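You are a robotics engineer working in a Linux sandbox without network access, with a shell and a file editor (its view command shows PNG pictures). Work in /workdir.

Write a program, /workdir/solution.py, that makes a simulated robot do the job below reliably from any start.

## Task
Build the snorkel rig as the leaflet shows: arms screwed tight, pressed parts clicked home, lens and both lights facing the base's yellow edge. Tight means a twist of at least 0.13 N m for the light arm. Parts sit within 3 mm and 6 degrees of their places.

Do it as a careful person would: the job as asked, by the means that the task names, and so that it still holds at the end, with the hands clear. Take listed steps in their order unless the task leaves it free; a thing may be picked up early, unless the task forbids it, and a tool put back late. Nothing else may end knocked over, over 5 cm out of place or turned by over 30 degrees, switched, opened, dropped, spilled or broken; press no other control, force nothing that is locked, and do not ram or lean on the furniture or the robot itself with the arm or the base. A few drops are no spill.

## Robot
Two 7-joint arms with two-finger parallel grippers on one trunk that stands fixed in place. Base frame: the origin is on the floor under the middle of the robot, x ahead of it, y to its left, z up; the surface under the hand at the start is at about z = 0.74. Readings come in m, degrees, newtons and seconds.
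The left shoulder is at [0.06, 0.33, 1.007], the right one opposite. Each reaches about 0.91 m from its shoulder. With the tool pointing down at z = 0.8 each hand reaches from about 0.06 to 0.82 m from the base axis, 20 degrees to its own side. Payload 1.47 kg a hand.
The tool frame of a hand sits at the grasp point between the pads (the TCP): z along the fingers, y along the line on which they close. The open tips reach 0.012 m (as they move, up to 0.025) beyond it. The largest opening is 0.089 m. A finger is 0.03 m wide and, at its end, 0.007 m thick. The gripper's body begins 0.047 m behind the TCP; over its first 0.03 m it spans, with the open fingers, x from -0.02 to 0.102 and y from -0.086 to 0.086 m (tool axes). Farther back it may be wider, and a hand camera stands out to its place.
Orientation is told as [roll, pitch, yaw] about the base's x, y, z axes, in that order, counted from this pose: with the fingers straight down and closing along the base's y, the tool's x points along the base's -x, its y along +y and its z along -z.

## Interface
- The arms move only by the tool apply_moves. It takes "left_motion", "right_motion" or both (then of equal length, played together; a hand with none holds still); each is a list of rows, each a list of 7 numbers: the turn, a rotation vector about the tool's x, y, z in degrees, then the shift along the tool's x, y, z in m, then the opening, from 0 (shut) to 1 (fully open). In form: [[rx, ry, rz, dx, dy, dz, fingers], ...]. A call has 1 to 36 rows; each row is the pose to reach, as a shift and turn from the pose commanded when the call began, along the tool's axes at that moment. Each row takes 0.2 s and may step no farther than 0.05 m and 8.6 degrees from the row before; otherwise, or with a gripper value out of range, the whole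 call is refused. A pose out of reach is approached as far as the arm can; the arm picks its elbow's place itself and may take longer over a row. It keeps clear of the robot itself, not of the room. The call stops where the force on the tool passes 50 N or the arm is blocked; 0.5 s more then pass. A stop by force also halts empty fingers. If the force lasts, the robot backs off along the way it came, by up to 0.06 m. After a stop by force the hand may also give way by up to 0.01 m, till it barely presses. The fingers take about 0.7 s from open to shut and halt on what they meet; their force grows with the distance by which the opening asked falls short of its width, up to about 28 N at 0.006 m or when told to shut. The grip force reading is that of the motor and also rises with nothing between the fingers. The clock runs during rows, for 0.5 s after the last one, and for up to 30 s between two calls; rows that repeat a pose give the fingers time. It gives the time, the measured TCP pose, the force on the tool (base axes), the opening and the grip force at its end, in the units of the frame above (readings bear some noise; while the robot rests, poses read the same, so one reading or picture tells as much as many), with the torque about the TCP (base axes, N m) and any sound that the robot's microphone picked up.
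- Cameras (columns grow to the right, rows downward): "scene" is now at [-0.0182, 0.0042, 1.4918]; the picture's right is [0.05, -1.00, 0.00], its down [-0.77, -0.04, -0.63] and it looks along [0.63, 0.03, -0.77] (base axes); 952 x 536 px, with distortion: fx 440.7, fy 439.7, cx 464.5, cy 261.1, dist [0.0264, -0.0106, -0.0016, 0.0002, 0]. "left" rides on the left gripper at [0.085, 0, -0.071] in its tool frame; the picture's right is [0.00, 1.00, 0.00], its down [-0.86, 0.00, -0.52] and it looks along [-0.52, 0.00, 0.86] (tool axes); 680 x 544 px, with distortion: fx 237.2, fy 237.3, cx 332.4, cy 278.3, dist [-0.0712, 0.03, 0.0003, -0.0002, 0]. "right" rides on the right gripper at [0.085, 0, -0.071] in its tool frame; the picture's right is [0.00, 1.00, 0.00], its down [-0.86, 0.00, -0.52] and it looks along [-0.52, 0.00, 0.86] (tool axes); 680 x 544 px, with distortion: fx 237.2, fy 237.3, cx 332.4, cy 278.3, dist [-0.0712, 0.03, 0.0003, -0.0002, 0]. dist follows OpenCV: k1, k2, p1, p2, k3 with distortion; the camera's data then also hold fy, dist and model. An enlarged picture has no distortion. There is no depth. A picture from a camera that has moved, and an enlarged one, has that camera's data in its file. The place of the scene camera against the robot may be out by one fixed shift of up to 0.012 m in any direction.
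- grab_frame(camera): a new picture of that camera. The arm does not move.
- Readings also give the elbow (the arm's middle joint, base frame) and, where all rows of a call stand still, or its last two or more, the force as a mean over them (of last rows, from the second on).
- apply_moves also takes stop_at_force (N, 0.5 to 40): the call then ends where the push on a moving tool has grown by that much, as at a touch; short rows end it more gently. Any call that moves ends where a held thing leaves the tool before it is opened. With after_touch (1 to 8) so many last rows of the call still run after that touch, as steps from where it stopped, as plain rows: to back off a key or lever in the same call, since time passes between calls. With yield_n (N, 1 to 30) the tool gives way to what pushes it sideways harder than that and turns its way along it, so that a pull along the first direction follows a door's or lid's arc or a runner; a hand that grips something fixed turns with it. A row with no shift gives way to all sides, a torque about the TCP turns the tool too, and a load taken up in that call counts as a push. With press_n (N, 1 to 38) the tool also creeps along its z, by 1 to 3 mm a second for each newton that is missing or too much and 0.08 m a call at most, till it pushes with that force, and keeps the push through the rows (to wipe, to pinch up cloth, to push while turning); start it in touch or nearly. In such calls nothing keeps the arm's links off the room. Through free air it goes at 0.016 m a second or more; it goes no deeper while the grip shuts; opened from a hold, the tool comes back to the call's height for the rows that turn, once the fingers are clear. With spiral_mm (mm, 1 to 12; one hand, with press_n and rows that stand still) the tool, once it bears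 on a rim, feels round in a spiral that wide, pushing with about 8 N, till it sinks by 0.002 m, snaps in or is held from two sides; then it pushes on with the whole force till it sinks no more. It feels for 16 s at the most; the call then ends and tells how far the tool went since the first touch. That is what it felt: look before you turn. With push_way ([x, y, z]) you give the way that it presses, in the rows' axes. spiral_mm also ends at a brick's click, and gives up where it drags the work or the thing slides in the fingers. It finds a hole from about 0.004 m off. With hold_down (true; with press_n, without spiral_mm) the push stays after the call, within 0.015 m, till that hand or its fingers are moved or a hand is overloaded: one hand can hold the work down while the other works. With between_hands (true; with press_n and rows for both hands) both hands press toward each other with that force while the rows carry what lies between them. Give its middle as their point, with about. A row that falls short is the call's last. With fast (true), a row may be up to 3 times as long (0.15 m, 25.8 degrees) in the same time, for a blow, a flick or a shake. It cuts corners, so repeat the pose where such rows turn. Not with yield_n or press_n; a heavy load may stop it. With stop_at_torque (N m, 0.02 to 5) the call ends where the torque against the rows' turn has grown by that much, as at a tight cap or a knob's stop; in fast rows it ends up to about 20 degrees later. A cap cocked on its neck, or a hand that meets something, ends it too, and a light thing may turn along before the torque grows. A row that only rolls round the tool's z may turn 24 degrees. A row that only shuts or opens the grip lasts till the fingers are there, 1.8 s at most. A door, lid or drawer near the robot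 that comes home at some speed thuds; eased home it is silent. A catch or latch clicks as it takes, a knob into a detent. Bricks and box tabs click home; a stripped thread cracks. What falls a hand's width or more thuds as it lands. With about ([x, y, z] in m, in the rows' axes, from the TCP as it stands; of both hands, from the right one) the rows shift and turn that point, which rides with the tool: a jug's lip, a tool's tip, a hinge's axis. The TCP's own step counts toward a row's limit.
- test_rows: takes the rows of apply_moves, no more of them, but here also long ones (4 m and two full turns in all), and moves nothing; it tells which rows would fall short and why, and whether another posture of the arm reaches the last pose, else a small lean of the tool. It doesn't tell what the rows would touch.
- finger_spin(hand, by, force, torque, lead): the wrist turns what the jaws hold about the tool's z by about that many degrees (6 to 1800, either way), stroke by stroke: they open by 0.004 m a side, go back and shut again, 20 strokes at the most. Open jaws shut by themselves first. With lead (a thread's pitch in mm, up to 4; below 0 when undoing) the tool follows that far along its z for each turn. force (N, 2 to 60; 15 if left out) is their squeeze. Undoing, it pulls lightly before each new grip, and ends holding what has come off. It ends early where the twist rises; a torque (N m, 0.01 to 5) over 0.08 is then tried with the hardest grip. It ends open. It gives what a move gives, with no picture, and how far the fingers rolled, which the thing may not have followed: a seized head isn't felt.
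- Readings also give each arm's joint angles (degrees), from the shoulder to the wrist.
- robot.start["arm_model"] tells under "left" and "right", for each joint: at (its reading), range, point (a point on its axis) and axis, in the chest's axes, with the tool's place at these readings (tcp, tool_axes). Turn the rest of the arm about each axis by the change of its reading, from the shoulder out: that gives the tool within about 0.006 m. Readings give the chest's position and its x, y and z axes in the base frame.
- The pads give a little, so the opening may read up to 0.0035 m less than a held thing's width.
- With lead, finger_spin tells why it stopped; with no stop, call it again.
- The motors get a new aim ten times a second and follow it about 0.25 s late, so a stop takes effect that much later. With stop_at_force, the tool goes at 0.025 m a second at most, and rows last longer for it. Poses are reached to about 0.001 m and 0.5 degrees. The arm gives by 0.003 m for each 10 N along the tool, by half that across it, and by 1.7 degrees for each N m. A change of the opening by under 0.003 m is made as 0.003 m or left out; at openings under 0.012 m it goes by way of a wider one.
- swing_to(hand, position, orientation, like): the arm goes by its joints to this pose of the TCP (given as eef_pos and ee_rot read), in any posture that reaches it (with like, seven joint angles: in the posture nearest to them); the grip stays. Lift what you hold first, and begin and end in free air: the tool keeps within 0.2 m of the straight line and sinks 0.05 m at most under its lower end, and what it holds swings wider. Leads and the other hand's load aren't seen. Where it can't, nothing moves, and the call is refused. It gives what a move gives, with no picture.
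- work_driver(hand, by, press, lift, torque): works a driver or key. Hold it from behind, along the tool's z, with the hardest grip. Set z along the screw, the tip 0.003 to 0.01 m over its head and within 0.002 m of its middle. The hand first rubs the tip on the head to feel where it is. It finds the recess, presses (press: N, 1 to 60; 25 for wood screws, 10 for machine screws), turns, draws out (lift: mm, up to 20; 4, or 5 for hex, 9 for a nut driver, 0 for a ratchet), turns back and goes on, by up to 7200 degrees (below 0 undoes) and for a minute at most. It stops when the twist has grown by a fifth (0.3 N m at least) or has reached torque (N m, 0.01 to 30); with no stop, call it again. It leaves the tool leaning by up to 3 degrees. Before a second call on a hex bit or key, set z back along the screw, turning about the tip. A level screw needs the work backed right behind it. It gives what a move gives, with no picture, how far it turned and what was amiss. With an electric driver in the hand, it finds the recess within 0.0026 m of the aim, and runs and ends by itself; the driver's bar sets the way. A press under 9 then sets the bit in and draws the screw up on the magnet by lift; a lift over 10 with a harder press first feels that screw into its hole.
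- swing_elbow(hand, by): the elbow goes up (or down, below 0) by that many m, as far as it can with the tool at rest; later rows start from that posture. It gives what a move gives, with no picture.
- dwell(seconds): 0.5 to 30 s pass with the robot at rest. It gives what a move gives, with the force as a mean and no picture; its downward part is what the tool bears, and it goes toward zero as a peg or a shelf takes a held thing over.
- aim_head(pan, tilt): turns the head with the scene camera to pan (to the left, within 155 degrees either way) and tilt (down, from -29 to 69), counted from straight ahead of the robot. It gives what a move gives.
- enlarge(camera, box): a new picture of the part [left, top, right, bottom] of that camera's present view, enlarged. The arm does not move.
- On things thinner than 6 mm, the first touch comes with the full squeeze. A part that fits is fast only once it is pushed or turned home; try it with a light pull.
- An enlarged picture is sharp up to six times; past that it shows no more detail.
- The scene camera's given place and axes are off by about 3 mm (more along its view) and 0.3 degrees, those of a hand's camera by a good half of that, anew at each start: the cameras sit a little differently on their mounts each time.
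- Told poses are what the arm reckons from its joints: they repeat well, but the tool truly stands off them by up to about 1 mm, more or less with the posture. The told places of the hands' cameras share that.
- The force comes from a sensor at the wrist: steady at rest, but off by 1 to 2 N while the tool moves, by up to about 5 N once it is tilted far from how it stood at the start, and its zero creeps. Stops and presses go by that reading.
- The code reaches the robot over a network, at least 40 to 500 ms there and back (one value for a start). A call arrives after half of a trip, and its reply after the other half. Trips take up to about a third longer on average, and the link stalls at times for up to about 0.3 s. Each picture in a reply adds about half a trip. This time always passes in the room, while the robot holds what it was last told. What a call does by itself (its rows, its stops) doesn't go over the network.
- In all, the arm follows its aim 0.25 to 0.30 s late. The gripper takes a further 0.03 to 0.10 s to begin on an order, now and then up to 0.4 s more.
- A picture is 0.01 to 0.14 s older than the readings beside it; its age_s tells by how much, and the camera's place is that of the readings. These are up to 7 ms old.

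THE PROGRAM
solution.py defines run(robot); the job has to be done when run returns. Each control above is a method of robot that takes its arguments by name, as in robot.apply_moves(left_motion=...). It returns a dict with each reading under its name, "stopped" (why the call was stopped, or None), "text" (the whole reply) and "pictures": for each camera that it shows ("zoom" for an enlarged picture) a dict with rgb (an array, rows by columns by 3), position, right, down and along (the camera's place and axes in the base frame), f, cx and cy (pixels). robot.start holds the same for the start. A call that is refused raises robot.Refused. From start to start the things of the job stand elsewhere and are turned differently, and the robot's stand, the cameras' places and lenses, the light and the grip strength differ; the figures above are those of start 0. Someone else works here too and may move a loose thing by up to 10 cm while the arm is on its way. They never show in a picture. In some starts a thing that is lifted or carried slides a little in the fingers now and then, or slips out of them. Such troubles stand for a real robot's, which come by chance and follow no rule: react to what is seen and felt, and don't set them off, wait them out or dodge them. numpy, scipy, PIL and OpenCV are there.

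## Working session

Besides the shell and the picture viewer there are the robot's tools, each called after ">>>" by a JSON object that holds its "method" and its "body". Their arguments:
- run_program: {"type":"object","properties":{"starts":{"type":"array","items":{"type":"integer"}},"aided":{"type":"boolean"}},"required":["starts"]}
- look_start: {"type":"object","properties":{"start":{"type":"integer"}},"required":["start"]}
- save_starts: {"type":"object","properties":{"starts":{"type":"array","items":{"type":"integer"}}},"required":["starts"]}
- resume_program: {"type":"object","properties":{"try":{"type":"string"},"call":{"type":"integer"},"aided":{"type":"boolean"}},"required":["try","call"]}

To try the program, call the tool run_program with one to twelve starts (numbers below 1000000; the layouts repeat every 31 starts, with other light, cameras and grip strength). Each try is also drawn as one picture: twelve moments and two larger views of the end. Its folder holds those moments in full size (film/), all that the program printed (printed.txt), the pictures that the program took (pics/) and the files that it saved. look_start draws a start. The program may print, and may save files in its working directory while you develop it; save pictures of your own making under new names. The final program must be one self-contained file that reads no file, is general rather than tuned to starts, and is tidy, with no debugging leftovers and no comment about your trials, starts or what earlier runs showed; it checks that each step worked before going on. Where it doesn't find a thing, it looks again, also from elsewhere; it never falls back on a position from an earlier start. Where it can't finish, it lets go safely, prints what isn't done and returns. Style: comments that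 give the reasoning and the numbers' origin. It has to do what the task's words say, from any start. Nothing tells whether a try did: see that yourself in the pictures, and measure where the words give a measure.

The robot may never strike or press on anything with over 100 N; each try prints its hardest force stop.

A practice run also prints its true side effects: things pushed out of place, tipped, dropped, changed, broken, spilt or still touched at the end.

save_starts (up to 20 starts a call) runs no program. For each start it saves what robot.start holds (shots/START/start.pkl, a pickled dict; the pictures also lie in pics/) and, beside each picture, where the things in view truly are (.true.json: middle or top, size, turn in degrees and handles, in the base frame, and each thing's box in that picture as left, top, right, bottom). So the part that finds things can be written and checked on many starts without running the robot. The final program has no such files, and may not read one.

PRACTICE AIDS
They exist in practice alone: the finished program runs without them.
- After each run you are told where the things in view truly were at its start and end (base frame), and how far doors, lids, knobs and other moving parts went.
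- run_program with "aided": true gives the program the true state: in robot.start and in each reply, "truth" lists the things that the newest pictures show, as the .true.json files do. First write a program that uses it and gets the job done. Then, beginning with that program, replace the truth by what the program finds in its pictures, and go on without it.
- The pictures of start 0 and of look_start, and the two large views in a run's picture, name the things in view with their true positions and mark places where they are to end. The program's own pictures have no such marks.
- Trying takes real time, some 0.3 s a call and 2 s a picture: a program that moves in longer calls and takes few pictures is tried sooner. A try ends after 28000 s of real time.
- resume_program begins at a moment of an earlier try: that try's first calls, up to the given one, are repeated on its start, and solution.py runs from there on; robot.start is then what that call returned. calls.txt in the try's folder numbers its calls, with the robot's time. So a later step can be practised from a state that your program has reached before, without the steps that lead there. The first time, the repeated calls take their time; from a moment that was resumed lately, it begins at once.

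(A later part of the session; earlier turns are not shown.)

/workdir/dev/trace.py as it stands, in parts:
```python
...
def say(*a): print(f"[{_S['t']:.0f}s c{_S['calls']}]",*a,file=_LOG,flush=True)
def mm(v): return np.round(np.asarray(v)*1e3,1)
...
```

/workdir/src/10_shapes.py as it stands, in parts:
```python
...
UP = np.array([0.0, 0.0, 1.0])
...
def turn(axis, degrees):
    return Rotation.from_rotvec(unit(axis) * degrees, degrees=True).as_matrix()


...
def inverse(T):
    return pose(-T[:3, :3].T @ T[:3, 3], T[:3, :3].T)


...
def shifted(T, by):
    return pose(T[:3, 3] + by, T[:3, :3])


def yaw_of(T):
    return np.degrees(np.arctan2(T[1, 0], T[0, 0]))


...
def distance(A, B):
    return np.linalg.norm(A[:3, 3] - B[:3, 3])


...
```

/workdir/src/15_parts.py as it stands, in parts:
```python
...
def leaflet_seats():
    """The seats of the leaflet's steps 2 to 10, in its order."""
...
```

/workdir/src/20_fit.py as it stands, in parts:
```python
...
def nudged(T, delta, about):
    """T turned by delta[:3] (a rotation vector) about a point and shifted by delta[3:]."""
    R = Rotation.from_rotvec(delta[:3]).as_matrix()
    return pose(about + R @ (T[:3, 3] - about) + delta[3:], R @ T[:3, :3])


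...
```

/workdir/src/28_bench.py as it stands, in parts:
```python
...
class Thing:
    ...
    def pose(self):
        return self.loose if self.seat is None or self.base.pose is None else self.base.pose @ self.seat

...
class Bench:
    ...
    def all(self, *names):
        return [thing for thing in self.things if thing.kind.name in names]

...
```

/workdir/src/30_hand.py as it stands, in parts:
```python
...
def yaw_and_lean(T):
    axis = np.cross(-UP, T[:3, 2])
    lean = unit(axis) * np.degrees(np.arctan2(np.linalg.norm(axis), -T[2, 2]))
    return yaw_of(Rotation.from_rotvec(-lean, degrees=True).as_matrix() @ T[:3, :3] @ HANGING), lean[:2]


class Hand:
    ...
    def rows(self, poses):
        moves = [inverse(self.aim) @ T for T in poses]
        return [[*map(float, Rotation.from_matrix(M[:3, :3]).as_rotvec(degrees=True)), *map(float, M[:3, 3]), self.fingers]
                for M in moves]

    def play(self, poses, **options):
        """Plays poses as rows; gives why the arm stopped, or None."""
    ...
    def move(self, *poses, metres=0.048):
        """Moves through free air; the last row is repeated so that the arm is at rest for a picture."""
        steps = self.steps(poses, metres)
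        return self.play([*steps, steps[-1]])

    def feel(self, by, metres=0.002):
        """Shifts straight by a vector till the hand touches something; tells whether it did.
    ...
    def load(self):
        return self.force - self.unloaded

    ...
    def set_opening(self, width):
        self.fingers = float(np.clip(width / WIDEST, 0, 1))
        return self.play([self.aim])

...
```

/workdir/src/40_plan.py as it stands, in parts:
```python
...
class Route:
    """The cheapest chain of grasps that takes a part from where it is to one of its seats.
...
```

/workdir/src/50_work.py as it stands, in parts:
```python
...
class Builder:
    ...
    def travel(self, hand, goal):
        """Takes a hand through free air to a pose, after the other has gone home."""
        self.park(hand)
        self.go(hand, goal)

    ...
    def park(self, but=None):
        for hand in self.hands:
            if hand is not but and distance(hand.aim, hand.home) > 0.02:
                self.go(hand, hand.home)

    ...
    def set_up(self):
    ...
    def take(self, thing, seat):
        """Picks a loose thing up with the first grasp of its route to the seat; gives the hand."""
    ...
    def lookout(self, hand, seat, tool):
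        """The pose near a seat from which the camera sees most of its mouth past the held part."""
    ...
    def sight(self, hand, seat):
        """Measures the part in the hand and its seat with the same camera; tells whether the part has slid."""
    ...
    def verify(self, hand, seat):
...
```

```bash
cd /workdir && dev/lg 013_start5 | sed -n '100,210p' | cut -c1-170
```

```text
245c153 go r [532 -83 942]y-149l[0 0] 2s 
245c156 hold grip w27.3 d[-1.3 -0.6 0.5]r[-0.7 0.2 0.1] [0.83] err[-0.4 -0.3 -0.8]t0/1 #41
245c156 rig d[0 -0.2 -0.4]r[0 -0.1 0 ] met0.54 err[-1.1 0 -0.1]y0t0/0 #42
245c156 mouth base d[1.3 0 0 ]r[0 0 0] met0.61 #43
250c158 apply r d[-0.1 0.6 88.5] F[0.1, -0.3, -0.8] Tz0.0 w29.7 FORCE 
251c159 apply r d[-0.1 0.6 88.8] F[-0.2, -0.5, -1.1] Tz0.0 w29.7 
259c160 apply r d[-0.1 0.6 17 ] F[-1.6, 0.0, -0.3] Tz0.0 w29.7 
262c161 apply r d[-0.1 0.5 0.8] F[0.1, -0.1, 0.1] Tz-0.01 w29.7 FORCE 
264c164 verify grip d[-1.2 -0.8 2.5]r[0.4 -0.9 0 ] [0.92 0.8 ] err[0.3 0.6 1.9]t0/1 #44
264c164 ===== grip [100 0 10] cpu37
264c164 route grip 0.1s l0(0.2)d42w29 l0(0.2)d42w29
271c166 go l [458 352 868]y180l[0 0] 3s 
272c168 inspect grip l [460 348.2 741.1]y-0.1l0.4 d[1.9 -3.3 1 ]r[0 0.4 -0.1] 0.84 err[1.3 -0.8 1.6]t0/0 #45
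276c171 inspect grip l d[-0.3 0.6 -0.3]r[0.4 0.2 0 ] 0.78 err[1 -0.2 1.2]t0/1 #46
283c175 go l [381 -99 941]y121l[0 0] 3s 
283c178 hold grip w27.3 d[-2.1 -0.5 1.7]r[0.2 1.1 0.2] [0.8] err[-0.4 1 -0.6]t0/1 #47
283c178 rig d[0.2 1.3 -0.1]r[0.1 -0.1 -0.2] met0.52 err[0.3 1.3 -0.2]y-0t0/0 #48
283c178 mouth base d[0 -1.3 0 ]r[0 0 0] met0.64 #49
294c180 apply l d[-0.2 0.6 35.4] F[0.0, 0.7, -1.0] Tz0.0 w29.7 
296c181 apply l d[0.1 0.6 26.6] F[-0.2, 0.0, -1.6] Tz0.0 w29.7 FORCE 
296c182 apply l d[0.1 0.6 26.8] F[-0.3, -0.2, -1.4] Tz0.0 w29.7 
298c183 apply l d[0.1 0.6 23 ] F[-0.3, -0.2, -1.4] Tz-0.01 w29.7 FORCE 
299c184 apply l d[0.1 0.6 23 ] F[-0.4, -0.1, -1.1] Tz-0.01 w29.7 
300c185 apply l d[0.1 0.8 21.5] F[-0.2, -0.4, -1.2] Tz0.0 w29.7 FORCE 
301c186 apply l d[0.2 0.8 21.6] F[-0.2, -0.4, -1.1] Tz0.0 w29.7 
302c187 apply l d[0.2 0.8 21.1] F[-0.2, -0.4, -1.2] Tz0.0 w29.7 FORCE 
302c187 STUCK
308c189 go l [382 -101 943]y121l[1 1] 2s 
308c192 hold grip w29.7 d[3.1 0.5 -2 ]r[-0.2 -2.6 0.3] [0.89] err[1.3 -1.3 1.1]t1/2 SLID #50
308c192 rig d[-0.3 1 0.1]r[0 0 0] met0.53 err[0.1 0.9 -0.2]y-0t0/0 #51
308c192 mouth base d[0.1 -1.2 0 ]r[0 0 0] met0.62 #52
310c193 go l [380 -98 941]y121l[-1 -1] 2s 
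310c196 hold grip w29.7 d[0.6 0.1 -0.4]r[0.2 -0.5 0 ] [0.88] err[1.4 -2.7 2 ]t2/1 #53
310c196 rig d[0.1 1.3 -0.1]r[0 0 0.1] met0.55 err[0.3 0.9 -0.3]y-0t0/0 #54
310c196 mouth base d[0 -1.3 0 ]r[0 0 0] met0.57 #55
317c198 apply l d[0.5 -0.9 69.7] F[1.3, -2.0, -1.2] Tz0.0 w29.7 FORCE 
318c199 apply l d[0.5 -0.4 70.2] F[0.6, -2.7, -1.9] Tz0.0 w29.7 
320c200 apply l d[0.8 -0.7 65 ] F[0.1, -1.1, -2.3] Tz0.01 w29.7 FORCE 
321c201 apply l d[0.8 -0.7 65.1] F[0.0, -0.8, -2.8] Tz0.01 w29.7 
322c202 apply l d[0.8 -0.7 63.3] F[-0.1, -1.0, -3.0] Tz0.0 w29.7 FORCE 
323c203 apply l d[0.8 -0.8 63.5] F[-0.3, -0.9, -3.0] Tz0.0 w29.7 
325c204 apply l d[0.8 -0.8 62.3] F[-0.3, -0.6, -2.3] Tz0.01 w29.7 FORCE 
326c205 apply l d[0.8 -0.8 62.3] F[-0.2, -0.4, -2.3] Tz0.01 w29.7 
327c206 apply l d[0.7 -0.5 61.8] F[-0.3, -0.4, -3.2] Tz0.0 w29.7 FORCE 
327c206 STUCK
331c208 go l [380 -97 940]y121l[-2 -1] 2s 
331c211 hold grip w29.7 d[0.5 0 -0.3]r[0.1 -0.5 0 ] [0.88] err[1 -2.4 2 ]t2/1 #56
331c211 rig d[-0.5 0.2 -0.1]r[-0.2 0 -0.1] met0.75 err[-0.1 0 -0.5]y-0t0/0 #57
331c211 mouth base d[0.1 0.1 0 ]r[0 0 0] met0.61 #58
338c213 apply l d[0.7 -0.8 73.3] F[0.2, -2.4, -1.5] Tz0.01 w29.7 FORCE 
339c214 apply l d[0.6 -0.3 73.6] F[-0.1, -2.3, -2.4] Tz0.0 w29.7 
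341c215 apply l d[0.5 -0.3 70.5] F[0.2, -1.2, -2.5] Tz0.0 w29.7 FORCE 
342c216 apply l d[0.5 -0.4 70.6] F[-0.2, -0.6, -2.9] Tz0.0 w29.7 
343c217 apply l d[0.5 -0.5 69.4] F[-0.1, -1.0, -2.9] Tz0.0 w29.7 FORCE 
344c218 apply l d[0.5 -0.6 69.5] F[-0.4, -0.5, -2.9] Tz0.0 w29.7 
345c219 apply l d[0.5 -0.5 68.6] F[0.0, -0.6, -2.7] Tz0.01 w29.7 FORCE 
354c220 apply l {'press_n': 8, 'spiral_mm': 3} d[2.4 -2.4 4 ] F[-0.5, -0.3, -0.2] Tz0.0 w29.7 it sank and bears again, or is held from two sides
355c221 apply l d[2.4 -2.3 4 ] F[-0.3, -0.3, -0.7] Tz0.0 w29.7 FORCE 
355c221 STUCK
361c223 go l [380 -96 940]y121l[-2 -1] 2s 
361c226 hold grip w29.7 d[0.5 0 -0.5]r[0.1 -2.2 0.1] [0.88] err[1.4 -2.6 3.1]t1/2 #59
361c226 rig d[0 0 0.2]r[0 0 -0.2] met0.75 err[-0.1 -0.9 -0.3]y-0t0/0 #60
361c226 mouth base d[0 0.1 0 ]r[0 0 0] met0.63 #61
368c228 apply l d[1 -0.6 74.6] F[0.8, -1.7, -1.9] Tz0.01 w29.7 FORCE 
369c229 apply l d[0.9 -0.4 75.2] F[0.0, -0.5, -1.5] Tz0.0 w29.7 
370c230 apply l d[1.1 -0.8 72.6] F[0.7, -0.7, -3.1] Tz0.0 w29.7 FORCE 
371c231 apply l d[1.1 -0.8 72.7] F[0.4, -0.3, -3.6] Tz0.0 w29.7 
372c232 apply l d[1.1 -0.9 71.4] F[0.5, -0.4, -3.3] Tz0.0 w29.7 FORCE 
373c233 apply l d[1.1 -0.9 71.5] F[0.5, -0.3, -3.3] Tz-0.01 w29.7 
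375c234 apply l d[0.8 -1 70.4] F[0.2, -0.9, -3.4] Tz0.0 w29.7 FORCE 
376c235 apply l d[0.8 -1 70.5] F[0.1, -0.7, -3.2] Tz0.0 w29.7 
377c236 apply l d[0.9 -1 70.1] F[-0.2, -0.4, -1.7] Tz0.0 w29.7 FORCE 
386c237 apply l {'press_n': 8, 'spiral_mm': 3} d[2.5 -3 4.5] F[-0.1, 0.0, -0.4] Tz0.0 w29.7 it sank and bears again, or is held from two sides
387c238 apply l d[2.5 -2.9 4.5] F[-0.3, 0.1, -0.5] Tz0.01 w29.7 FORCE 
387c238 STUCK
392c239 TROUBLE the grip doesn't go in
396c240 go l [396 300 831]y-179l[0 -5] 4s 
396c241 hold grip w29.7 d[-1.6 -0.2 1 ]r[-0.3 -1.1 -0.1] [0.77 0.82] err[1.6 -0.5 1.9]t0/1 #62
405c250 update 0.0s #63
405c250 ===== grip [100 0 10] cpu43
405c250 route grip 0.1s l0(0.2)d42w29 l0(0.2)d42w29
409c251 go l [400 300 868]y180l[0 0] 4s 
410c253 inspect grip l [400.2 300.2 741 ]y180.0l0.4 d[0.5 0.3 1 ]r[-0.1 0.4 0 ] 0.84 err[0.5 0.3 1.5]t0/0 #64
414c256 inspect grip l d[-0.2 -0.1 -0.4]r[0 0 0] 0.79 err[0.3 0.2 1.1]t0/0 #65
421c260 go l [368 -85 941]y151l[0 0] 3s 
421c263 hold grip w26.9 d[-2.9 -0.1 9.6]r[-0.3 -4 -0.1] [0.73 0.86] err[-2.6 0.4 -9.8]t0/4 SLID #66
421c263 rig d[0.1 -0.5 0.2]r[0 0.1 0 ] met0.75 err[0.1 -1.2 -0.1]y-0t0/0 #67
421c263 mouth base d[-0.2 0.1 0 ]r[0 0 0] met0.49 #68
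425c264 go l [369 -86 951]y151l[-2 -4] 4s 
425c267 hold grip w26.9 d[-0.6 0.1 0.7]r[0.1 0.3 0 ] [0.86] err[-2.1 1 -10.3]t5/0 #69
425c267 rig d[0.4 0.1 0 ]r[0 0 0.1] met0.73 err[0.3 -1 -0.1]y-0t0/0 #70
425c267 mouth base d[-0.2 0.1 0 ]r[0 0 0] met0.53 #71
430c269 apply l d[0.9 0 94.6] F[-0.2, -0.5, -1.0] Tz0.01 w26.9 FORCE 
430c270 apply l d[0.9 -0.1 94.6] F[-0.4, -0.2, -0.8] Tz0.0 w26.9 
432c271 apply l d[1 -0.1 94.6] F[-0.3, -0.2, -0.9] Tz0.01 w26.9 FORCE 
432c271 STUCK
435c273 go l [370 -86 952]y151l[-2 -3] 1s 
435c276 hold grip w26.9 d[-0.1 0 -0.5]r[0.1 -0.2 0 ] [0.86] err[-2.1 0.8 -9.6]t4/0 #72
435c276 rig d[0.1 0.2 -0.3]r[0 0 0] met0.75 err[0.2 -0.7 -0.3]y-0t0/0 #73
435c276 mouth base d[-0.2 0.1 0 ]r[0 0 0] met0.57 #74
439c278 apply l d[1.1 -0.4 95.4] F[-0.4, -0.2, -0.6] Tz0.01 w26.9 FORCE 
440c279 apply l d[-0.1 -0.1 95.5] F[-0.3, -0.4, -0.9] Tz0.01 w26.9 
442c280 apply l d[-0.1 -0.2 95.5] F[-0.5, -0.5, -0.5] Tz0.01 w26.9 FORCE 
453c281 apply l {'press_n': 8, 'spiral_mm': 3} d[-1.6 0.9 15.9] F[0.6, -0.6, -1.1] Tz0.0 w29.7 {'the left tool went since the first touch': [-0.0019, 0.0014, -0.0794]}
455c282 apply l d[-1.4 0.6 -2.3] F[2.8, -0.5, 0.2] Tz0.0 w29.7 
458c285 verify grip d[0.1 0.6 5.7]r[-1.6 -0.4 -0.1] [0.47 0.8 ] err[0 -0.4 4.7]t0/2 #75
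458c285 ===== bar [0 0 95] cpu47
458c285 route bar 0.2s r2(2.1)d6w28 r0(1.5)d6w28
462c286 go l [260 500 1100]y-140l[0 0] 4s q[36 -71 -41 139 -40 104 49] at [259 499 1028]y-140l[0 1] the left hand didn't get there (None)
462c286 TROUBLE the left hand didn't get there (None)
464c291 update 0.0s #76
```

```bash
cd /workdir && for s in 0 1 2 4 5 6; do echo "== $s"; dev/lg 013_start$s | grep -E "didn't get|TROUBLE|Error|Trouble" | cut -c1-175 | head -14; done; python3 - <<'E'
import pickle
s=pickle.load(open('/workdir/shots/0/start.pkl','rb'))
for side in ('left','right'):
    m=s['arm_model'][side]
    print(side,[j['range'] for j in m['joints']] if 'joints' in m else m)
E
```

```text
== 0
340c204 TROUBLE the grip doesn't go in
463c284 go r [260 -500 1100]y140l[0 0] 4s q[-19 -39 -11 125 -9 95 12] at [272 -495 1119]y140l[-1 2] the right hand didn't get there (None)
463c284 TROUBLE the right hand didn't get there (None)
522c326 TROUBLE the base isn't where it was
553c350 TROUBLE the base isn't where it was
585c374 TROUBLE the base isn't where it was
615c398 TROUBLE the base isn't where it was
644c422 TROUBLE the base isn't where it was
== 1
158c76 TROUBLE the camera slipped out
309c149 TROUBLE the filter slipped out
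312c154 TROUBLE no filter in sight
312c158 TROUBLE no filter in sight
312c162 TROUBLE no filter in sight
312c166 TROUBLE no filter in sight
312c170 TROUBLE no filter in sight
== 2
44c20 TROUBLE the hand met something over the housing
315c181 go l [260 500 1100]y-140l[0 0] 4s q[81 54 -148 126 25 102 -33] at [262 498 1106]y-140l[0 1] the left hand didn't get there (None)
315c181 TROUBLE the left hand didn't get there (None)
315c185 TROUBLE no grip in sight
315c189 TROUBLE no grip in sight
315c193 TROUBLE no grip in sight
315c197 TROUBLE no grip in sight
315c201 TROUBLE no grip in sight
== 4
421c214 TROUBLE the grip doesn't go in
424c215 go l [374 27 836]y136l[-11 -10] 3s q[20 -2 25 149 8 17 -7] at [374 26 844]y136l[-13 -11] the left hand didn't get there (None)
438c222 go l [260 500 1100]y-140l[0 0] 4s q[-21 -43 -10 129 -8 93 11] at [262 493 1108]y-140l[1 1] the left hand didn't get there (None)
465c233 TROUBLE the grip isn't where it was
525c261 TROUBLE the base isn't where it was
531c262 go l [396 4 834]y135l[-15 -15] 6s q[17 2 27 146 -1 9 0] at [397 -1 849]y135l[-16 -16] the left hand didn't get there (None)
== 5
392c239 TROUBLE the grip doesn't go in
462c286 go l [260 500 1100]y-140l[0 0] 4s q[36 -71 -41 139 -40 104 49] at [259 499 1028]y-140l[0 1] the left hand didn't get there (None)
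462c286 TROUBLE the left hand didn't get there (None)
511c321 go l [575 -88 961]y136l[0 0] 2s q[175 -69 -91 64 -70 98 20] at [603 -21 941]y139l[0 0] the left hand didn't get there (None)
511c321 TROUBLE the left hand didn't get there (None)
794c392 go l [522 -84 1034]y135l[-7 -8] 1s q[166 -53 -87 84 -59 87 28] at [509 -71 1033]y135l[-7 -7] the left hand didn't get there (None)
794c392 TROUBLE the left hand didn't get there (None)
1098c576 go l [260 500 1100]y-140l[0 0] 4s q[98 -98 -18 116 -45 154 99] at [256 502 1106]y-140l[-1 0] the left hand didn't get there (None)
 raise Trouble(f"the {hand.name} hand didn't get there ({stopped})")
<run_path>.Trouble: the left hand didn't get there (None)
== 6
839c404 go l [424 323 816]y175l[-4 -46] 0s q[-14 -34 50 154 5 3 25] at [468 90 1017]y169l[-8 -50] the left hand didn't get there (no free way)
839c404 TROUBLE the left hand didn't get there (no free way)
844c409 go l [424 323 816]y175l[-4 -46] 0s q[-20 -43 -12 130 -8 92 10] at [260 500 1100]y-140l[0 0] the left hand didn't get there (no free way)
844c409 TROUBLE the left hand didn't get there (no free way)
844c413 go l [424 323 816]y175l[-4 -46] 0s q[-20 -43 -12 130 -8 92 10] at [260 500 1100]y-140l[0 0] the left hand didn't get there (no free way)
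844c413 TROUBLE the left hand didn't get there (no free way)
844c417 go l [424 323 816]y175l[-4 -46] 0s q[-20 -43 -12 130 -8 92 10] at [260 500 1100]y-140l[0 0] the left hand didn't get there (no free way)
844c417 TROUBLE the left hand didn't get there (no free way)
844c421 go l [424 323 816]y175l[-4 -46] 0s q[-20 -43 -12 130 -8 92 10] at [260 500 1100]y-140l[0 0] the left hand didn't get there (no free way)
844c421 TROUBLE the left hand didn't get there (no free way)
844c425 go l [424 323 816]y175l[-4 -46] 0s q[-20 -43 -12 130 -8 92 10] at [260 500 1100]y-140l[0 0] the left hand didn't get there (no free way)
844c425 TROUBLE the left hand didn't get there (no free way)
left {'at': [60.3, -32.97, -33.08, 120.59, -17.3, 88.08, -147.77], 'range': [[-175.0, 175.0], [-116.0, 118.0], [-175.0, 175.0], [-3.0, 181.0], [-175.0, 175.0], [-95.0, 178.0], [-175.0, 175.0]], 'point': [[0.06, 0.33, 0.0], [0.06, 0.33, 0.0], [-0.019, 0.4685, 0.2458], [0.0242, 0.4506, 0.2698], [0.3281, 0.2861, 0.3319], [0.3281, 0.2861, 0.3319], [0.3923, 0.2455, 0.2349]], 'axis': [[0.0, 0.0, -1.0], [0.8687, 0.4954, 0.0], [0.2696, -0.4727, -0.839], [0.501, 0.8129, -0.297], [-0.8451, 0.5335, 0.0344], [0.5338, 0.8456, 0.0002], [0.0007, -0.0006, 1.0]], 'slides': [False, False, False, False, False, False, False], 'tcp': [0.3922, 0.2456, 0.0851], 'tool_axes': [[-1.0, 0.0005, 0.0007], [0.0005, 1.0, 0.0006], [-0.0007, 0.0006, -1.0]]}
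right {'at': [52.72, -9.33, -24.12, 121.61, -4.15, 67.01, -149.53], 'range': [[-175.0, 175.0], [-116.0, 118.0], [-175.0, 175.0], [-3.0, 181.0], [-175.0, 175.0], [-95.0, 178.0], [-175.0, 175.0]], 'point': [[0.06, -0.33, 0.0], [0.06, -0.33, 0.0], [0.0312, -0.3678, 0.2891], [0.0769, -0.3432, 0.2969], [0.3774, -0.1727, 0.234], [0.3774, -0.1727, 0.234], [0.4428, -0.1341, 0.137]], 'axis': [[0.0, 0.0, 1.0], [-0.7956, 0.6058, 0.0], [-0.0982, -0.129, 0.9868], [-0.4819, 0.8737, 0.0662], [0.793, 0.4671, -0.3913], [-0.5077, 0.8616, -0.0004], [-0.0004, -0.0007, -1.0]], 'slides': [False, False, False, False, False, False, False], 'tcp': [0.4428, -0.1343, -0.0128], 'tool_axes': [[-1.0, -0.0007, 0.0004], [-0.0007, 1.0, -0.0007], [-0.0004, -0.0007, -1.0]]}
```

```bash
cd /workdir && dev/lg 013_start1 | grep -v -E "apply . d\[|^[0-9c]* (rig|mouth)" | cut -c1-200 | sed -n '7,75p'; sed -n '70,80p;143,150p' runs/013_start1/calls.txt | cut -c1-250; cat runs/013_start1/printed.txt | tail -20
```

```text
41c15 ===== housing [0 0 10.5] cpu26
41c15 route housing 0.1s r0(0.3)d30w38 r0(0.3)d30w38
46c16 go r [444 -299 836]y124l[0 0] 5s 
48c18 inspect housing r [459.8 -326.4 739.7]y125.0l0.3 d[-1.5 -1.8 -0.3]r[0.2 -0.2 0.6] 0.85 err[0.1 0.3 -0.3]y-0t0/0 #3
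54c21 inspect housing r d[0 -0.1 0.2]r[0.1 0.1 -0.2] 0.78 err[0.1 0.2 -0.1]y-0t0/0 #4
66c25 go r [524 -125 813]y-90l[0 0] 7s 
66c28 hold housing w38.1 d[0.2 0 -0.6]r[0.1 0.1 0.3] [0.85] err[0.3 -0.4 0.7]y-0t0/1 #5
74c32 STUCK
78c34 go r [524 -126 812]y-90l[0 0] 2s 
78c37 hold housing w38.1 d[0 0 0]r[0 0 -0.1] [0.72 0.72] err[0.2 -0.6 0.5]y0t1/0 #8
97c47 verify housing d[0.2 0 0.7]r[-0.2 -0.4 0.1] [0.86 1 ] err[-0.1 0 0.1]y0t0/0 #11
97c47 ===== cartridge [33.2 0 14.3] cpu33
97c47 route cartridge 1.6s r0(1.2)d12w29 r0(1.3)d12w29
106c48 go r [450 -515 865]y110l[0 0] 8s 
107c50 inspect cartridge r [447.5 -514.7 740.4]y111.0l0.2 d[-2.8 0.2 0.4]r[-0.3 -0.2 0.8] 0.98 err[0.5 -0.6 0.4]y0t0/0 #12
111c53 inspect cartridge r d[0 0 0]r[0 -0.1 -0.1] 0.98 err[0.5 -0.6 0.4]y-0t0/0 #13
122c57 go r [524 -128 878]y-90l[0 0] 6s 
122c60 hold cartridge w28.8 d[-0.1 0 0.2]r[0.1 0.2 -0.3] [0.94] err[0.3 0.1 -0.2]y0t0/0 #14
135c65 verify cartridge d[0.4 -0.4 -0.1]r[0.1 -0.2 0.1] [0.98 0.55] err[-0.2 -0.1 0 ]y0t0/0 #17
135c65 ===== camera [-8 0 14.3] cpu36
135c65 route camera 0.5s l0(0.7)d12w30 l0(0.8)d12w30
145c67 go l [382 -164 865]y127l[0 0] 4s 
146c69 inspect camera l [378.1 -163.5 740.5]y-52.8l0.1 d[-3.8 0 0.5]r[0 0.2 0.2] 0.83 err[0.3 -0.4 0.7]y0t0/0 #18
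151c72 inspect camera l d[0.1 0.6 -0.2]r[0 -0.2 0.6] 0.8 err[0.4 0.2 0.5]y1t0/0 #19
158c76 apply l [447.7 -117.6 909.7] F[0.2, 0.3, 0.2] Tz0.0 w0.0 the held thing left the tool
158c76 go l [573 -37 878]y90l[0 0] 2s q[25 29 30 91 -16 64 -7] at [448 -118 910]y114l[0 0] the camera slipped out
158c76 TROUBLE the camera slipped out
163c81 update 7.2s rest:0.00 None camera:0.79 [434.8 -233 755.4]y170.7l88.7 #20
163c81 ===== camera [-8 0 14.3] cpu46
163c81 route camera 1.1s r39(1.8)d22w62 r50(2.1)d22w62 l0(0.7)d12w30 l0(0.8)d12w30
178c82 go r [421 -312 824]y81l[38 -7] 15s 
179c84 inspect camera r [432.4 -233.3 754.9]y170.7l89.7 d[-2.3 -0.3 -1 ]r[1.1 0.7 0 ] 0.87 err[0.2 -0.1 -0.3]t90/90 #21
185c87 inspect camera r d[0.1 -0.2 0.8]r[-0.1 -2 -0.5] 0.79 err[0.3 -0.3 0.5]t90/90 #22
198c91 go r [310 122 808]y-120l[43 -25] 7s 
198c92 hold camera w62.4 d[-0.3 0 1.2]r[-1.3 0.3 1.5] [0.91] err[0.4 0.2 0.8]y0t0/1 #23
206c96 route camera 0.5s l0(0.7)d12w30 l0(0.8)d12w30
215c98 go l [320 140 865]y150l[0 0] 3s 
217c100 inspect camera l [319.4 139.9 740.3]y-30.1l0.2 d[-0.4 0.1 0.3]r[0.1 0.1 -0.1] 0.93 err[-0.4 0.1 0.5]y-0t0/0 #24
222c103 inspect camera l d[0.6 -0.3 0.3]r[-0.2 -0.3 0.1] 0.81 err[0.2 -0.2 0.8]y-0t0/0 #25
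231c107 go l [573 -37 878]y90l[0 0] 4s 
231c110 hold camera w30.1 d[-0.3 -0.1 0 ]r[0.1 -0.2 0.1] [0.82] err[0.3 0.1 0.8]y0t1/0 #26
243c115 verify camera d[0.2 0.9 -0.6]r[1.1 0.8 0.1] [0.92 0.84] err[0.8 0 -0.3]y0t0/1 #29
243c115 ===== lid [0 0 46.5] cpu51
243c115 route lid 0.2s r0(1.0)d16w45 r0(0.6)d16w45
253c117 go r [723 -256 830]y-93l[0 0] 4s 
254c119 inspect lid r [718.5 -256.2 740.7]y-92.5l0.3 d[-4.2 -0.5 0.7]r[-0.3 0.2 0.2] 0.92 err[0.5 -0.2 0.6]y1t0/0 #30
260c122 inspect lid r d[0.1 -0.3 1 ]r[-0.5 -0.1 0 ] 0.9 err[0.6 -0.5 1.6]y0t0/1 #31
269c126 go r [573 -95 858]y-90l[0 0] 3s 
269c129 hold lid w44.8 d[-0.1 0.2 -0.4]r[0.2 0.3 -0.2] [0.89] err[0.5 0 -0.1]y0t1/1 #32
286c139 verify lid d[0.8 0.4 1.4]r[-0.1 -0.8 -0.1] [0.95 1 ] err[0.3 -0.3 1 ]y0t0/1 #35
286c139 ===== filter [-8 -26.6 13.7] cpu53
286c139 route filter 1.1s r0(1.1)d8w5 r0(1.0)d8w5
294c140 go r [629 -331 890]y97l[0 0] 8s 
295c142 inspect filter r [625.6 -331.5 746.3]y-84.2l0.1 d[-3.8 -0.5 0.3]r[0 -0.1 -1.5] 0.98 err[-0.5 -0.5 0.3]y-0t0/0 #36
300c145 inspect filter r d[-0.6 0.4 -0.8]r[0 0.5 1.5] 0.98 err[-1.1 -0.1 -0.5]y1t0/0 #37
309c149 apply r [551.2 -186.6 974.6] F[-0.2, 1.2, 0.5] Tz0.02 w0.0 the held thing left the tool
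309c149 go r [486 -62 914]y-90l[0 0] 4s q[139 -16 -116 106 -16 68 18] at [551 -187 975]y-170l[0 0] the filter slipped out
309c149 TROUBLE the filter slipped out
312c154 update 5.1s filter:0.00 None rest:0.00 None #38
312c154 ===== filter [-8 -26.6 13.7] cpu61
312c154 TROUBLE no filter in sight
312c158 update 5.1s filter:0.00 None rest:0.00 None #39
312c158 ===== filter [-8 -26.6 13.7] cpu67
312c158 TROUBLE no filter in sight
312c162 update 5.3s filter:0.00 None rest:0.00 None #40
312c162 ===== filter [-8 -26.6 13.7] cpu74
312c162 TROUBLE no filter in sight
312c166 update 5.5s filter:0.00 None rest:0.00 None #41
312c166 ===== filter [-8 -26.6 13.7] cpu80
70 148.3 s apply_moves
71 151.4 s apply_moves
72 151.7 s enlarge
73 153.2 s apply_moves
74 154.4 s apply_moves
75 156.3 s apply_moves
76 158.4 s apply_moves
77 162.7 s apply_moves
78 163.1 s enlarge
79 163.6 s enlarge
80 164.1 s enlarge
143 297.2 s apply_moves
144 300.0 s apply_moves
145 300.3 s enlarge
146 301.7 s apply_moves
147 303.1 s apply_moves
148 305.0 s apply_moves
149 309.1 s apply_moves
150 312.3 s apply_moves
the camera slipped out
the filter slipped out
no filter in sight
no filter in sight
no filter in sight
no filter in sight
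no filter in sight
```

View /workdir/runs/013_start1/film.png

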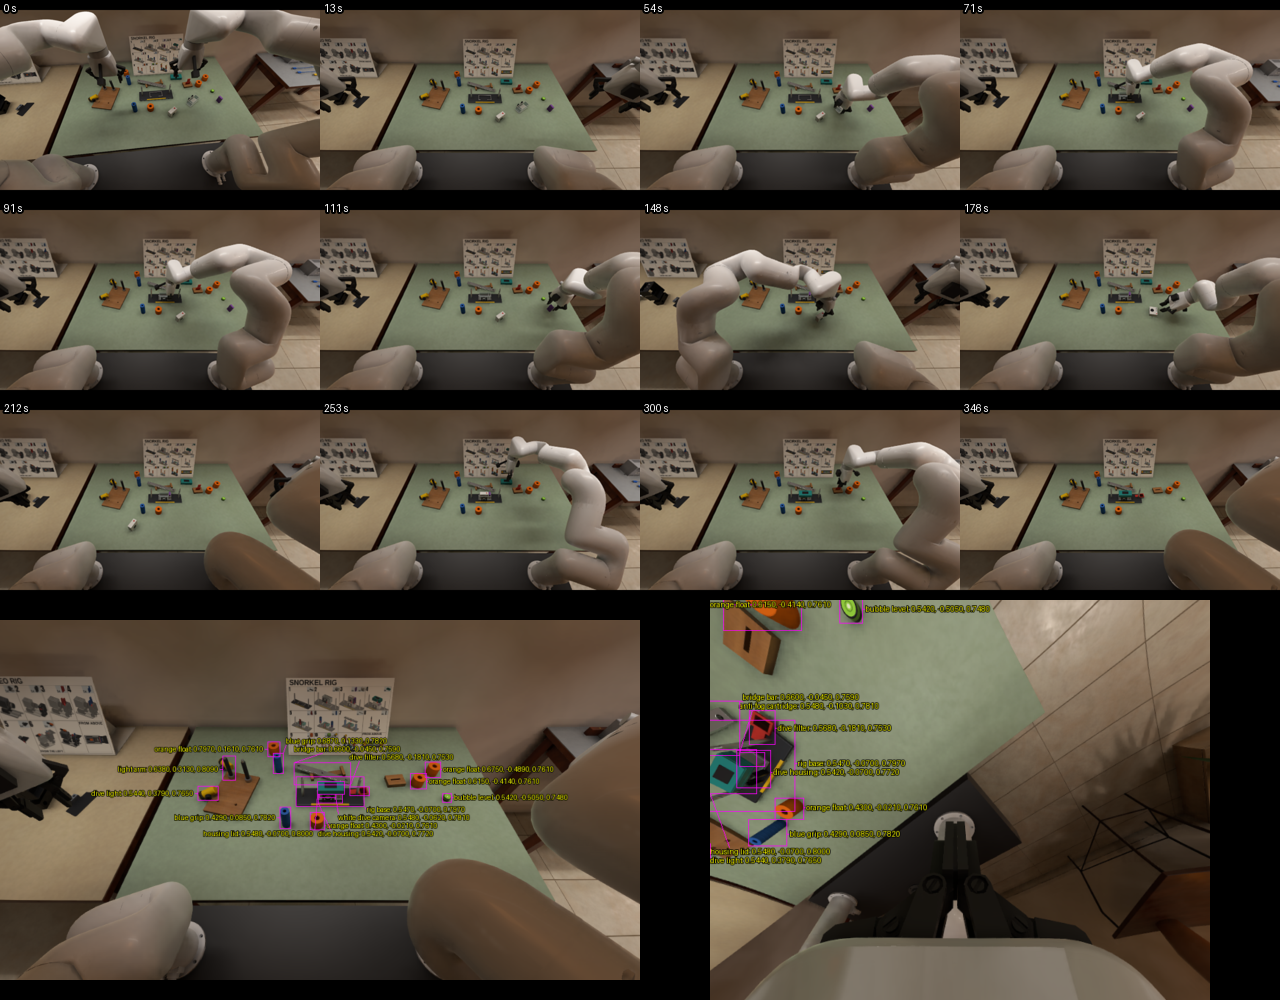

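```bash
cd /workdir && cat > dev/x_grip.py <<'E'
HOME_JOINTS = (-110, 40, 130, 125, -25, 90, 0)
def run(robot):
    b=Builder(robot); b.set_up(); bench=b.bench
    for h in b.hands: say('home',h.name,h.joints,h.reply[h.name+'_elbow'])
    b.park()
    h=b.hands[0]
    r=robot.test_rows(left_motion=h.rows([shifted(h.aim,(0.1,-0.1,-0.1)),shifted(h.aim,(0.3,-0.5,-0.2))])); say('test ok',{k:v for k,v in r.items() if k not in('truth','pictures')})
    r=robot.test_rows(left_motion=h.rows([shifted(h.aim,(0.1,-0.1,-0.1)),shifted(h.aim,(0.7,-0.5,-0.2))])); say('test bad',{k:v for k,v in r.items() if k not in('truth','pictures')})
    seats=[s for s in leaflet_seats() if s.kind.name=='grip']
    def rd(h,tag,tool): say(tag,mm(h.pose[:3,3]-tool[:3,3]),'tilt',np.round(yaw_and_lean(h.pose)[1],2),'F',np.round(h.force-f0,1),'T',np.round(h.torque-t0,2),f'w{h.opening*1e3:.1f}',h.reply[h.name+'_finger_force'],h.reply['stopped'] and h.reply['stopped'][:60])
    for n,seat in enumerate(seats):
        thing=min([t for t in bench.all('grip') if t.loose is not None],key=lambda t:distance(t.pose,seat.pose(bench)))
        h=b.take(thing,seat); hold0=h.hold.copy(); say('joints',h.joints)
        route=Route(bench,b.hands,thing,seat,h); spin=inverse(seat.pose(bench))@route.end
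        b.travel(h,b.lookout(h,seat,seat.pose(bench)@spin@inverse(h.hold))); say('joints',h.joints)
        b.sight(h,seat)
        h.hold=pose(h.hold[:3,3],hold0[:3,:3])
        for mode,tilt in ([('full',(0,0)),('full',(1.5,0)),('light',(1.5,0))] if n==0 else [('light',(0,1.5)),('yield',(0,1.5)),('full',(0,1.5))]):
            P=seat.pose(bench)@spin; P=pose(P[:3,3],turn(UP,yaw_of(P)))
            top=P[:3,3]+0.104*UP
            tool=P@inverse(h.hold)
            over=shifted(tool,0.104*UP); over=nudged(over,np.r_[over[:3,:3]@np.radians([*tilt,0]),0,0,0],top)
            h.move(shifted(over,0.012*UP),shifted(over,0.003*UP),metres=0.015); f0,t0=h.force,h.torque
            say('---',mode,tilt,'tool x',np.round(tool[:3,0],2))
            if h.feel(-0.023*UP): rd(h,'hit',tool)
            rd(h,'on',tool)
            if mode=='light': h.set_opening(0.0275); rd(h,'light',tool)
            for k in range(5):
                a=h.aim; h.play([shifted(a,-UP*0.002*i) for i in [*range(1,9),8]],**({'yield_n':2} if mode=='yield' else {'stop_at_force':15})); rd(h,'step',tool)
                if mode=='yield': h.aim=h.pose
                if h.reply['stopped']: break
            if mode=='light': h.set_opening(0); rd(h,'firm',tool)
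            # back off upright
            up=pose(h.aim[:3,3],tool[:3,:3]); up[:2,3]=tool[:2,3]; h.move(up); rd(h,'upright',tool)
            n_up=int((tool[2,3]+0.124-up[2,3])/0.003); h.play([shifted(up,UP*0.003*i) for i in range(1,n_up+1)],stop_at_force=5); rd(h,'out',tool)
            if h.reply['stopped']: break
            b.sight(h,seat); h.hold=pose(h.hold[:3,3],hold0[:3,:3])
        if h.reply['stopped']:
            h.set_opening(0.038); h.held=None; h.move(shifted(h.aim,0.06*UP)); thing.seat=seat.place
        else:
            tool=P@inverse(h.hold); h.move(shifted(tool,0.107*UP)); h.feel(-0.04*UP); h.set_opening(0.038); rd(h,'released',tool); h.held=None; thing.seat=seat.place; seat.thing=thing
            h.move(shifted(h.aim,0.03*UP)); b.verify(h,seat)
        b.park(); say('joints',h.joints)
E
dev/mk dev/x_grip.py
```

```text
(no output)
```

>>> {"method": "run_program", "body": {"starts": [5,4], "aided": true}}

```text
start 5: the program ran to its end; ended at 261 s after 139 calls; force stops 0; side effects: none; picture: runs/014_start5/film.png
truly, at the start (base frame, m): rig base middle [0.452, -0.114, 0.797], turned -179.0 degrees; white dive camera middle [0.553, -0.214, 0.766], turned -115.0 degrees; anti-fog cartridge middle [0.463, -0.447, 0.766], turned -77.0 degrees; dive filter middle [0.706, -0.362, 0.78], turned -85.0 degrees; bridge bar middle [0.439, 0.061, 0.748], turned -179.0 degrees; blue grip middle [0.459, 0.349, 0.782], turned -141.0 degrees; orange float middle [0.673, 0.062, 0.761], turned 57.0 degrees; orange float middle [0.814, 0.125, 0.761], turned 34.0 degrees; blue grip middle [0.622, -0.089, 0.782], turned 82.0 degrees; orange float middle [0.699, -0.266, 0.761], turned 123.0 degrees; orange float middle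 [0.553, -0.385, 0.761], turned -102.0 degrees; dive housing middle [0.357, -0.269, 0.761], turned 37.0 degrees; housing lid middle [0.718, -0.501, 0.753], turned 167.0 degrees; bubble level middle [0.623, -0.279, 0.748], turned 176.0 degrees; light arm middle [0.691, 0.261, 0.809], turned -89.0 degrees; dive light middle [0.412, 0.148, 0.755], turned -171.0 degrees
truly, at the end (base frame, m): rig base middle [0.447, -0.115, 0.797], turned -180.0 degrees; white dive camera middle [0.553, -0.214, 0.766], turned -115.0 degrees; anti-fog cartridge middle [0.463, -0.447, 0.766], turned -77.0 degrees; dive filter middle [0.706, -0.362, 0.78], turned -85.0 degrees; bridge bar middle [0.439, 0.061, 0.748], turned -179.0 degrees; blue grip middle [0.347, -0.116, 0.793], turned 150.0 degrees; orange float middle [0.673, 0.062, 0.761], turned 57.0 degrees; orange float middle [0.814, 0.125, 0.761], turned 34.0 degrees; blue grip middle [0.546, -0.115, 0.793], turned 77.0 degrees; orange float middle [0.699, -0.266, 0.761], turned 123.0 degrees; orange float middle [0.553, -0.385, 0.761], turned -102.0 degrees; dive housing middle [0.357, -0.269, 0.761], turned 37.0 degrees; housing lid middle [0.718, -0.501, 0.753], turned 167.0 degrees; bubble level middle [0.623, -0.279, 0.748], turned 176.0 degrees; light arm middle [0.691, 0.261, 0.809], turned -89.0 degrees; dive light middle [0.412, 0.148, 0.755], turned -171.0 degrees

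start 4: the program ran to its end; ended at 130 s after 61 calls; force stops 0; side effects: none; picture: runs/014_start4/film.png
truly, at the start (base frame, m): rig base middle [0.589, -0.044, 0.797], turned -92.0 degrees; white dive camera middle [0.402, -0.13, 0.766], turned 59.0 degrees; anti-fog cartridge middle [0.5, -0.384, 0.766], turned -51.0 degrees; dive filter middle [0.628, -0.47, 0.78], turned -75.0 degrees; bridge bar middle [0.723, -0.153, 0.748], turned -102.0 degrees; blue grip middle [0.632, 0.128, 0.782], turned 140.0 degrees; orange float middle [0.794, 0.124, 0.761], turned -154.0 degrees; orange float middle [0.688, 0.053, 0.761], turned 30.0 degrees; blue grip middle [0.496, -0.024, 0.782], turned -105.0 degrees; orange float middle [0.626, -0.357, 0.761], turned -84.0 degrees; orange float middle [0.583, -0.234, 0.761], turned 164.0 degrees; dive housing middle [0.463, -0.232, 0.761], turned 104.0 degrees; housing lid middle [0.334, -0.297, 0.753], turned 83.0 degrees; bubble level middle [0.44, -0.358, 0.748], turned -149.0 degrees; light arm middle [0.582, 0.369, 0.809], turned -59.0 degrees; dive light middle [0.433, 0.333, 0.762], turned 101.0 degrees
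truly, at the end (base frame, m): rig base middle [0.588, -0.044, 0.797], turned -92.0 degrees; white dive camera middle [0.402, -0.13, 0.766], turned 59.0 degrees; anti-fog cartridge middle [0.5, -0.384, 0.766], turned -51.0 degrees; dive filter middle [0.628, -0.47, 0.78], turned -75.0 degrees; bridge bar middle [0.723, -0.153, 0.748], turned -102.0 degrees; blue grip middle [0.673, 0.068, 0.755], turned -139.0 degrees; orange float middle [0.794, 0.124, 0.761], turned -154.0 degrees; orange float middle [0.712, 0.08, 0.761], turned 30.0 degrees; blue grip middle [0.496, -0.024, 0.782], turned -105.0 degrees; orange float middle [0.626, -0.357, 0.761], turned -84.0 degrees; orange float middle [0.583, -0.234, 0.761], turned 164.0 degrees; dive housing middle [0.463, -0.232, 0.761], turned 104.0 degrees; housing lid middle [0.334, -0.297, 0.753], turned 83.0 degrees; bubble level middle [0.44, -0.358, 0.748], turned -149.0 degrees; light arm middle [0.582, 0.369, 0.809], turned -59.0 degrees; dive light middle [0.433, 0.333, 0.762], turned 101.0 degrees
EXC          ~^^^^^^^^^^^^^
  File "solution.py", line 1596, in measure_hold
    raise Trouble(f"the {kind.name} can't be made out in the hand")
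<run_path>.Trouble: the grip can't be made out in the hand
```

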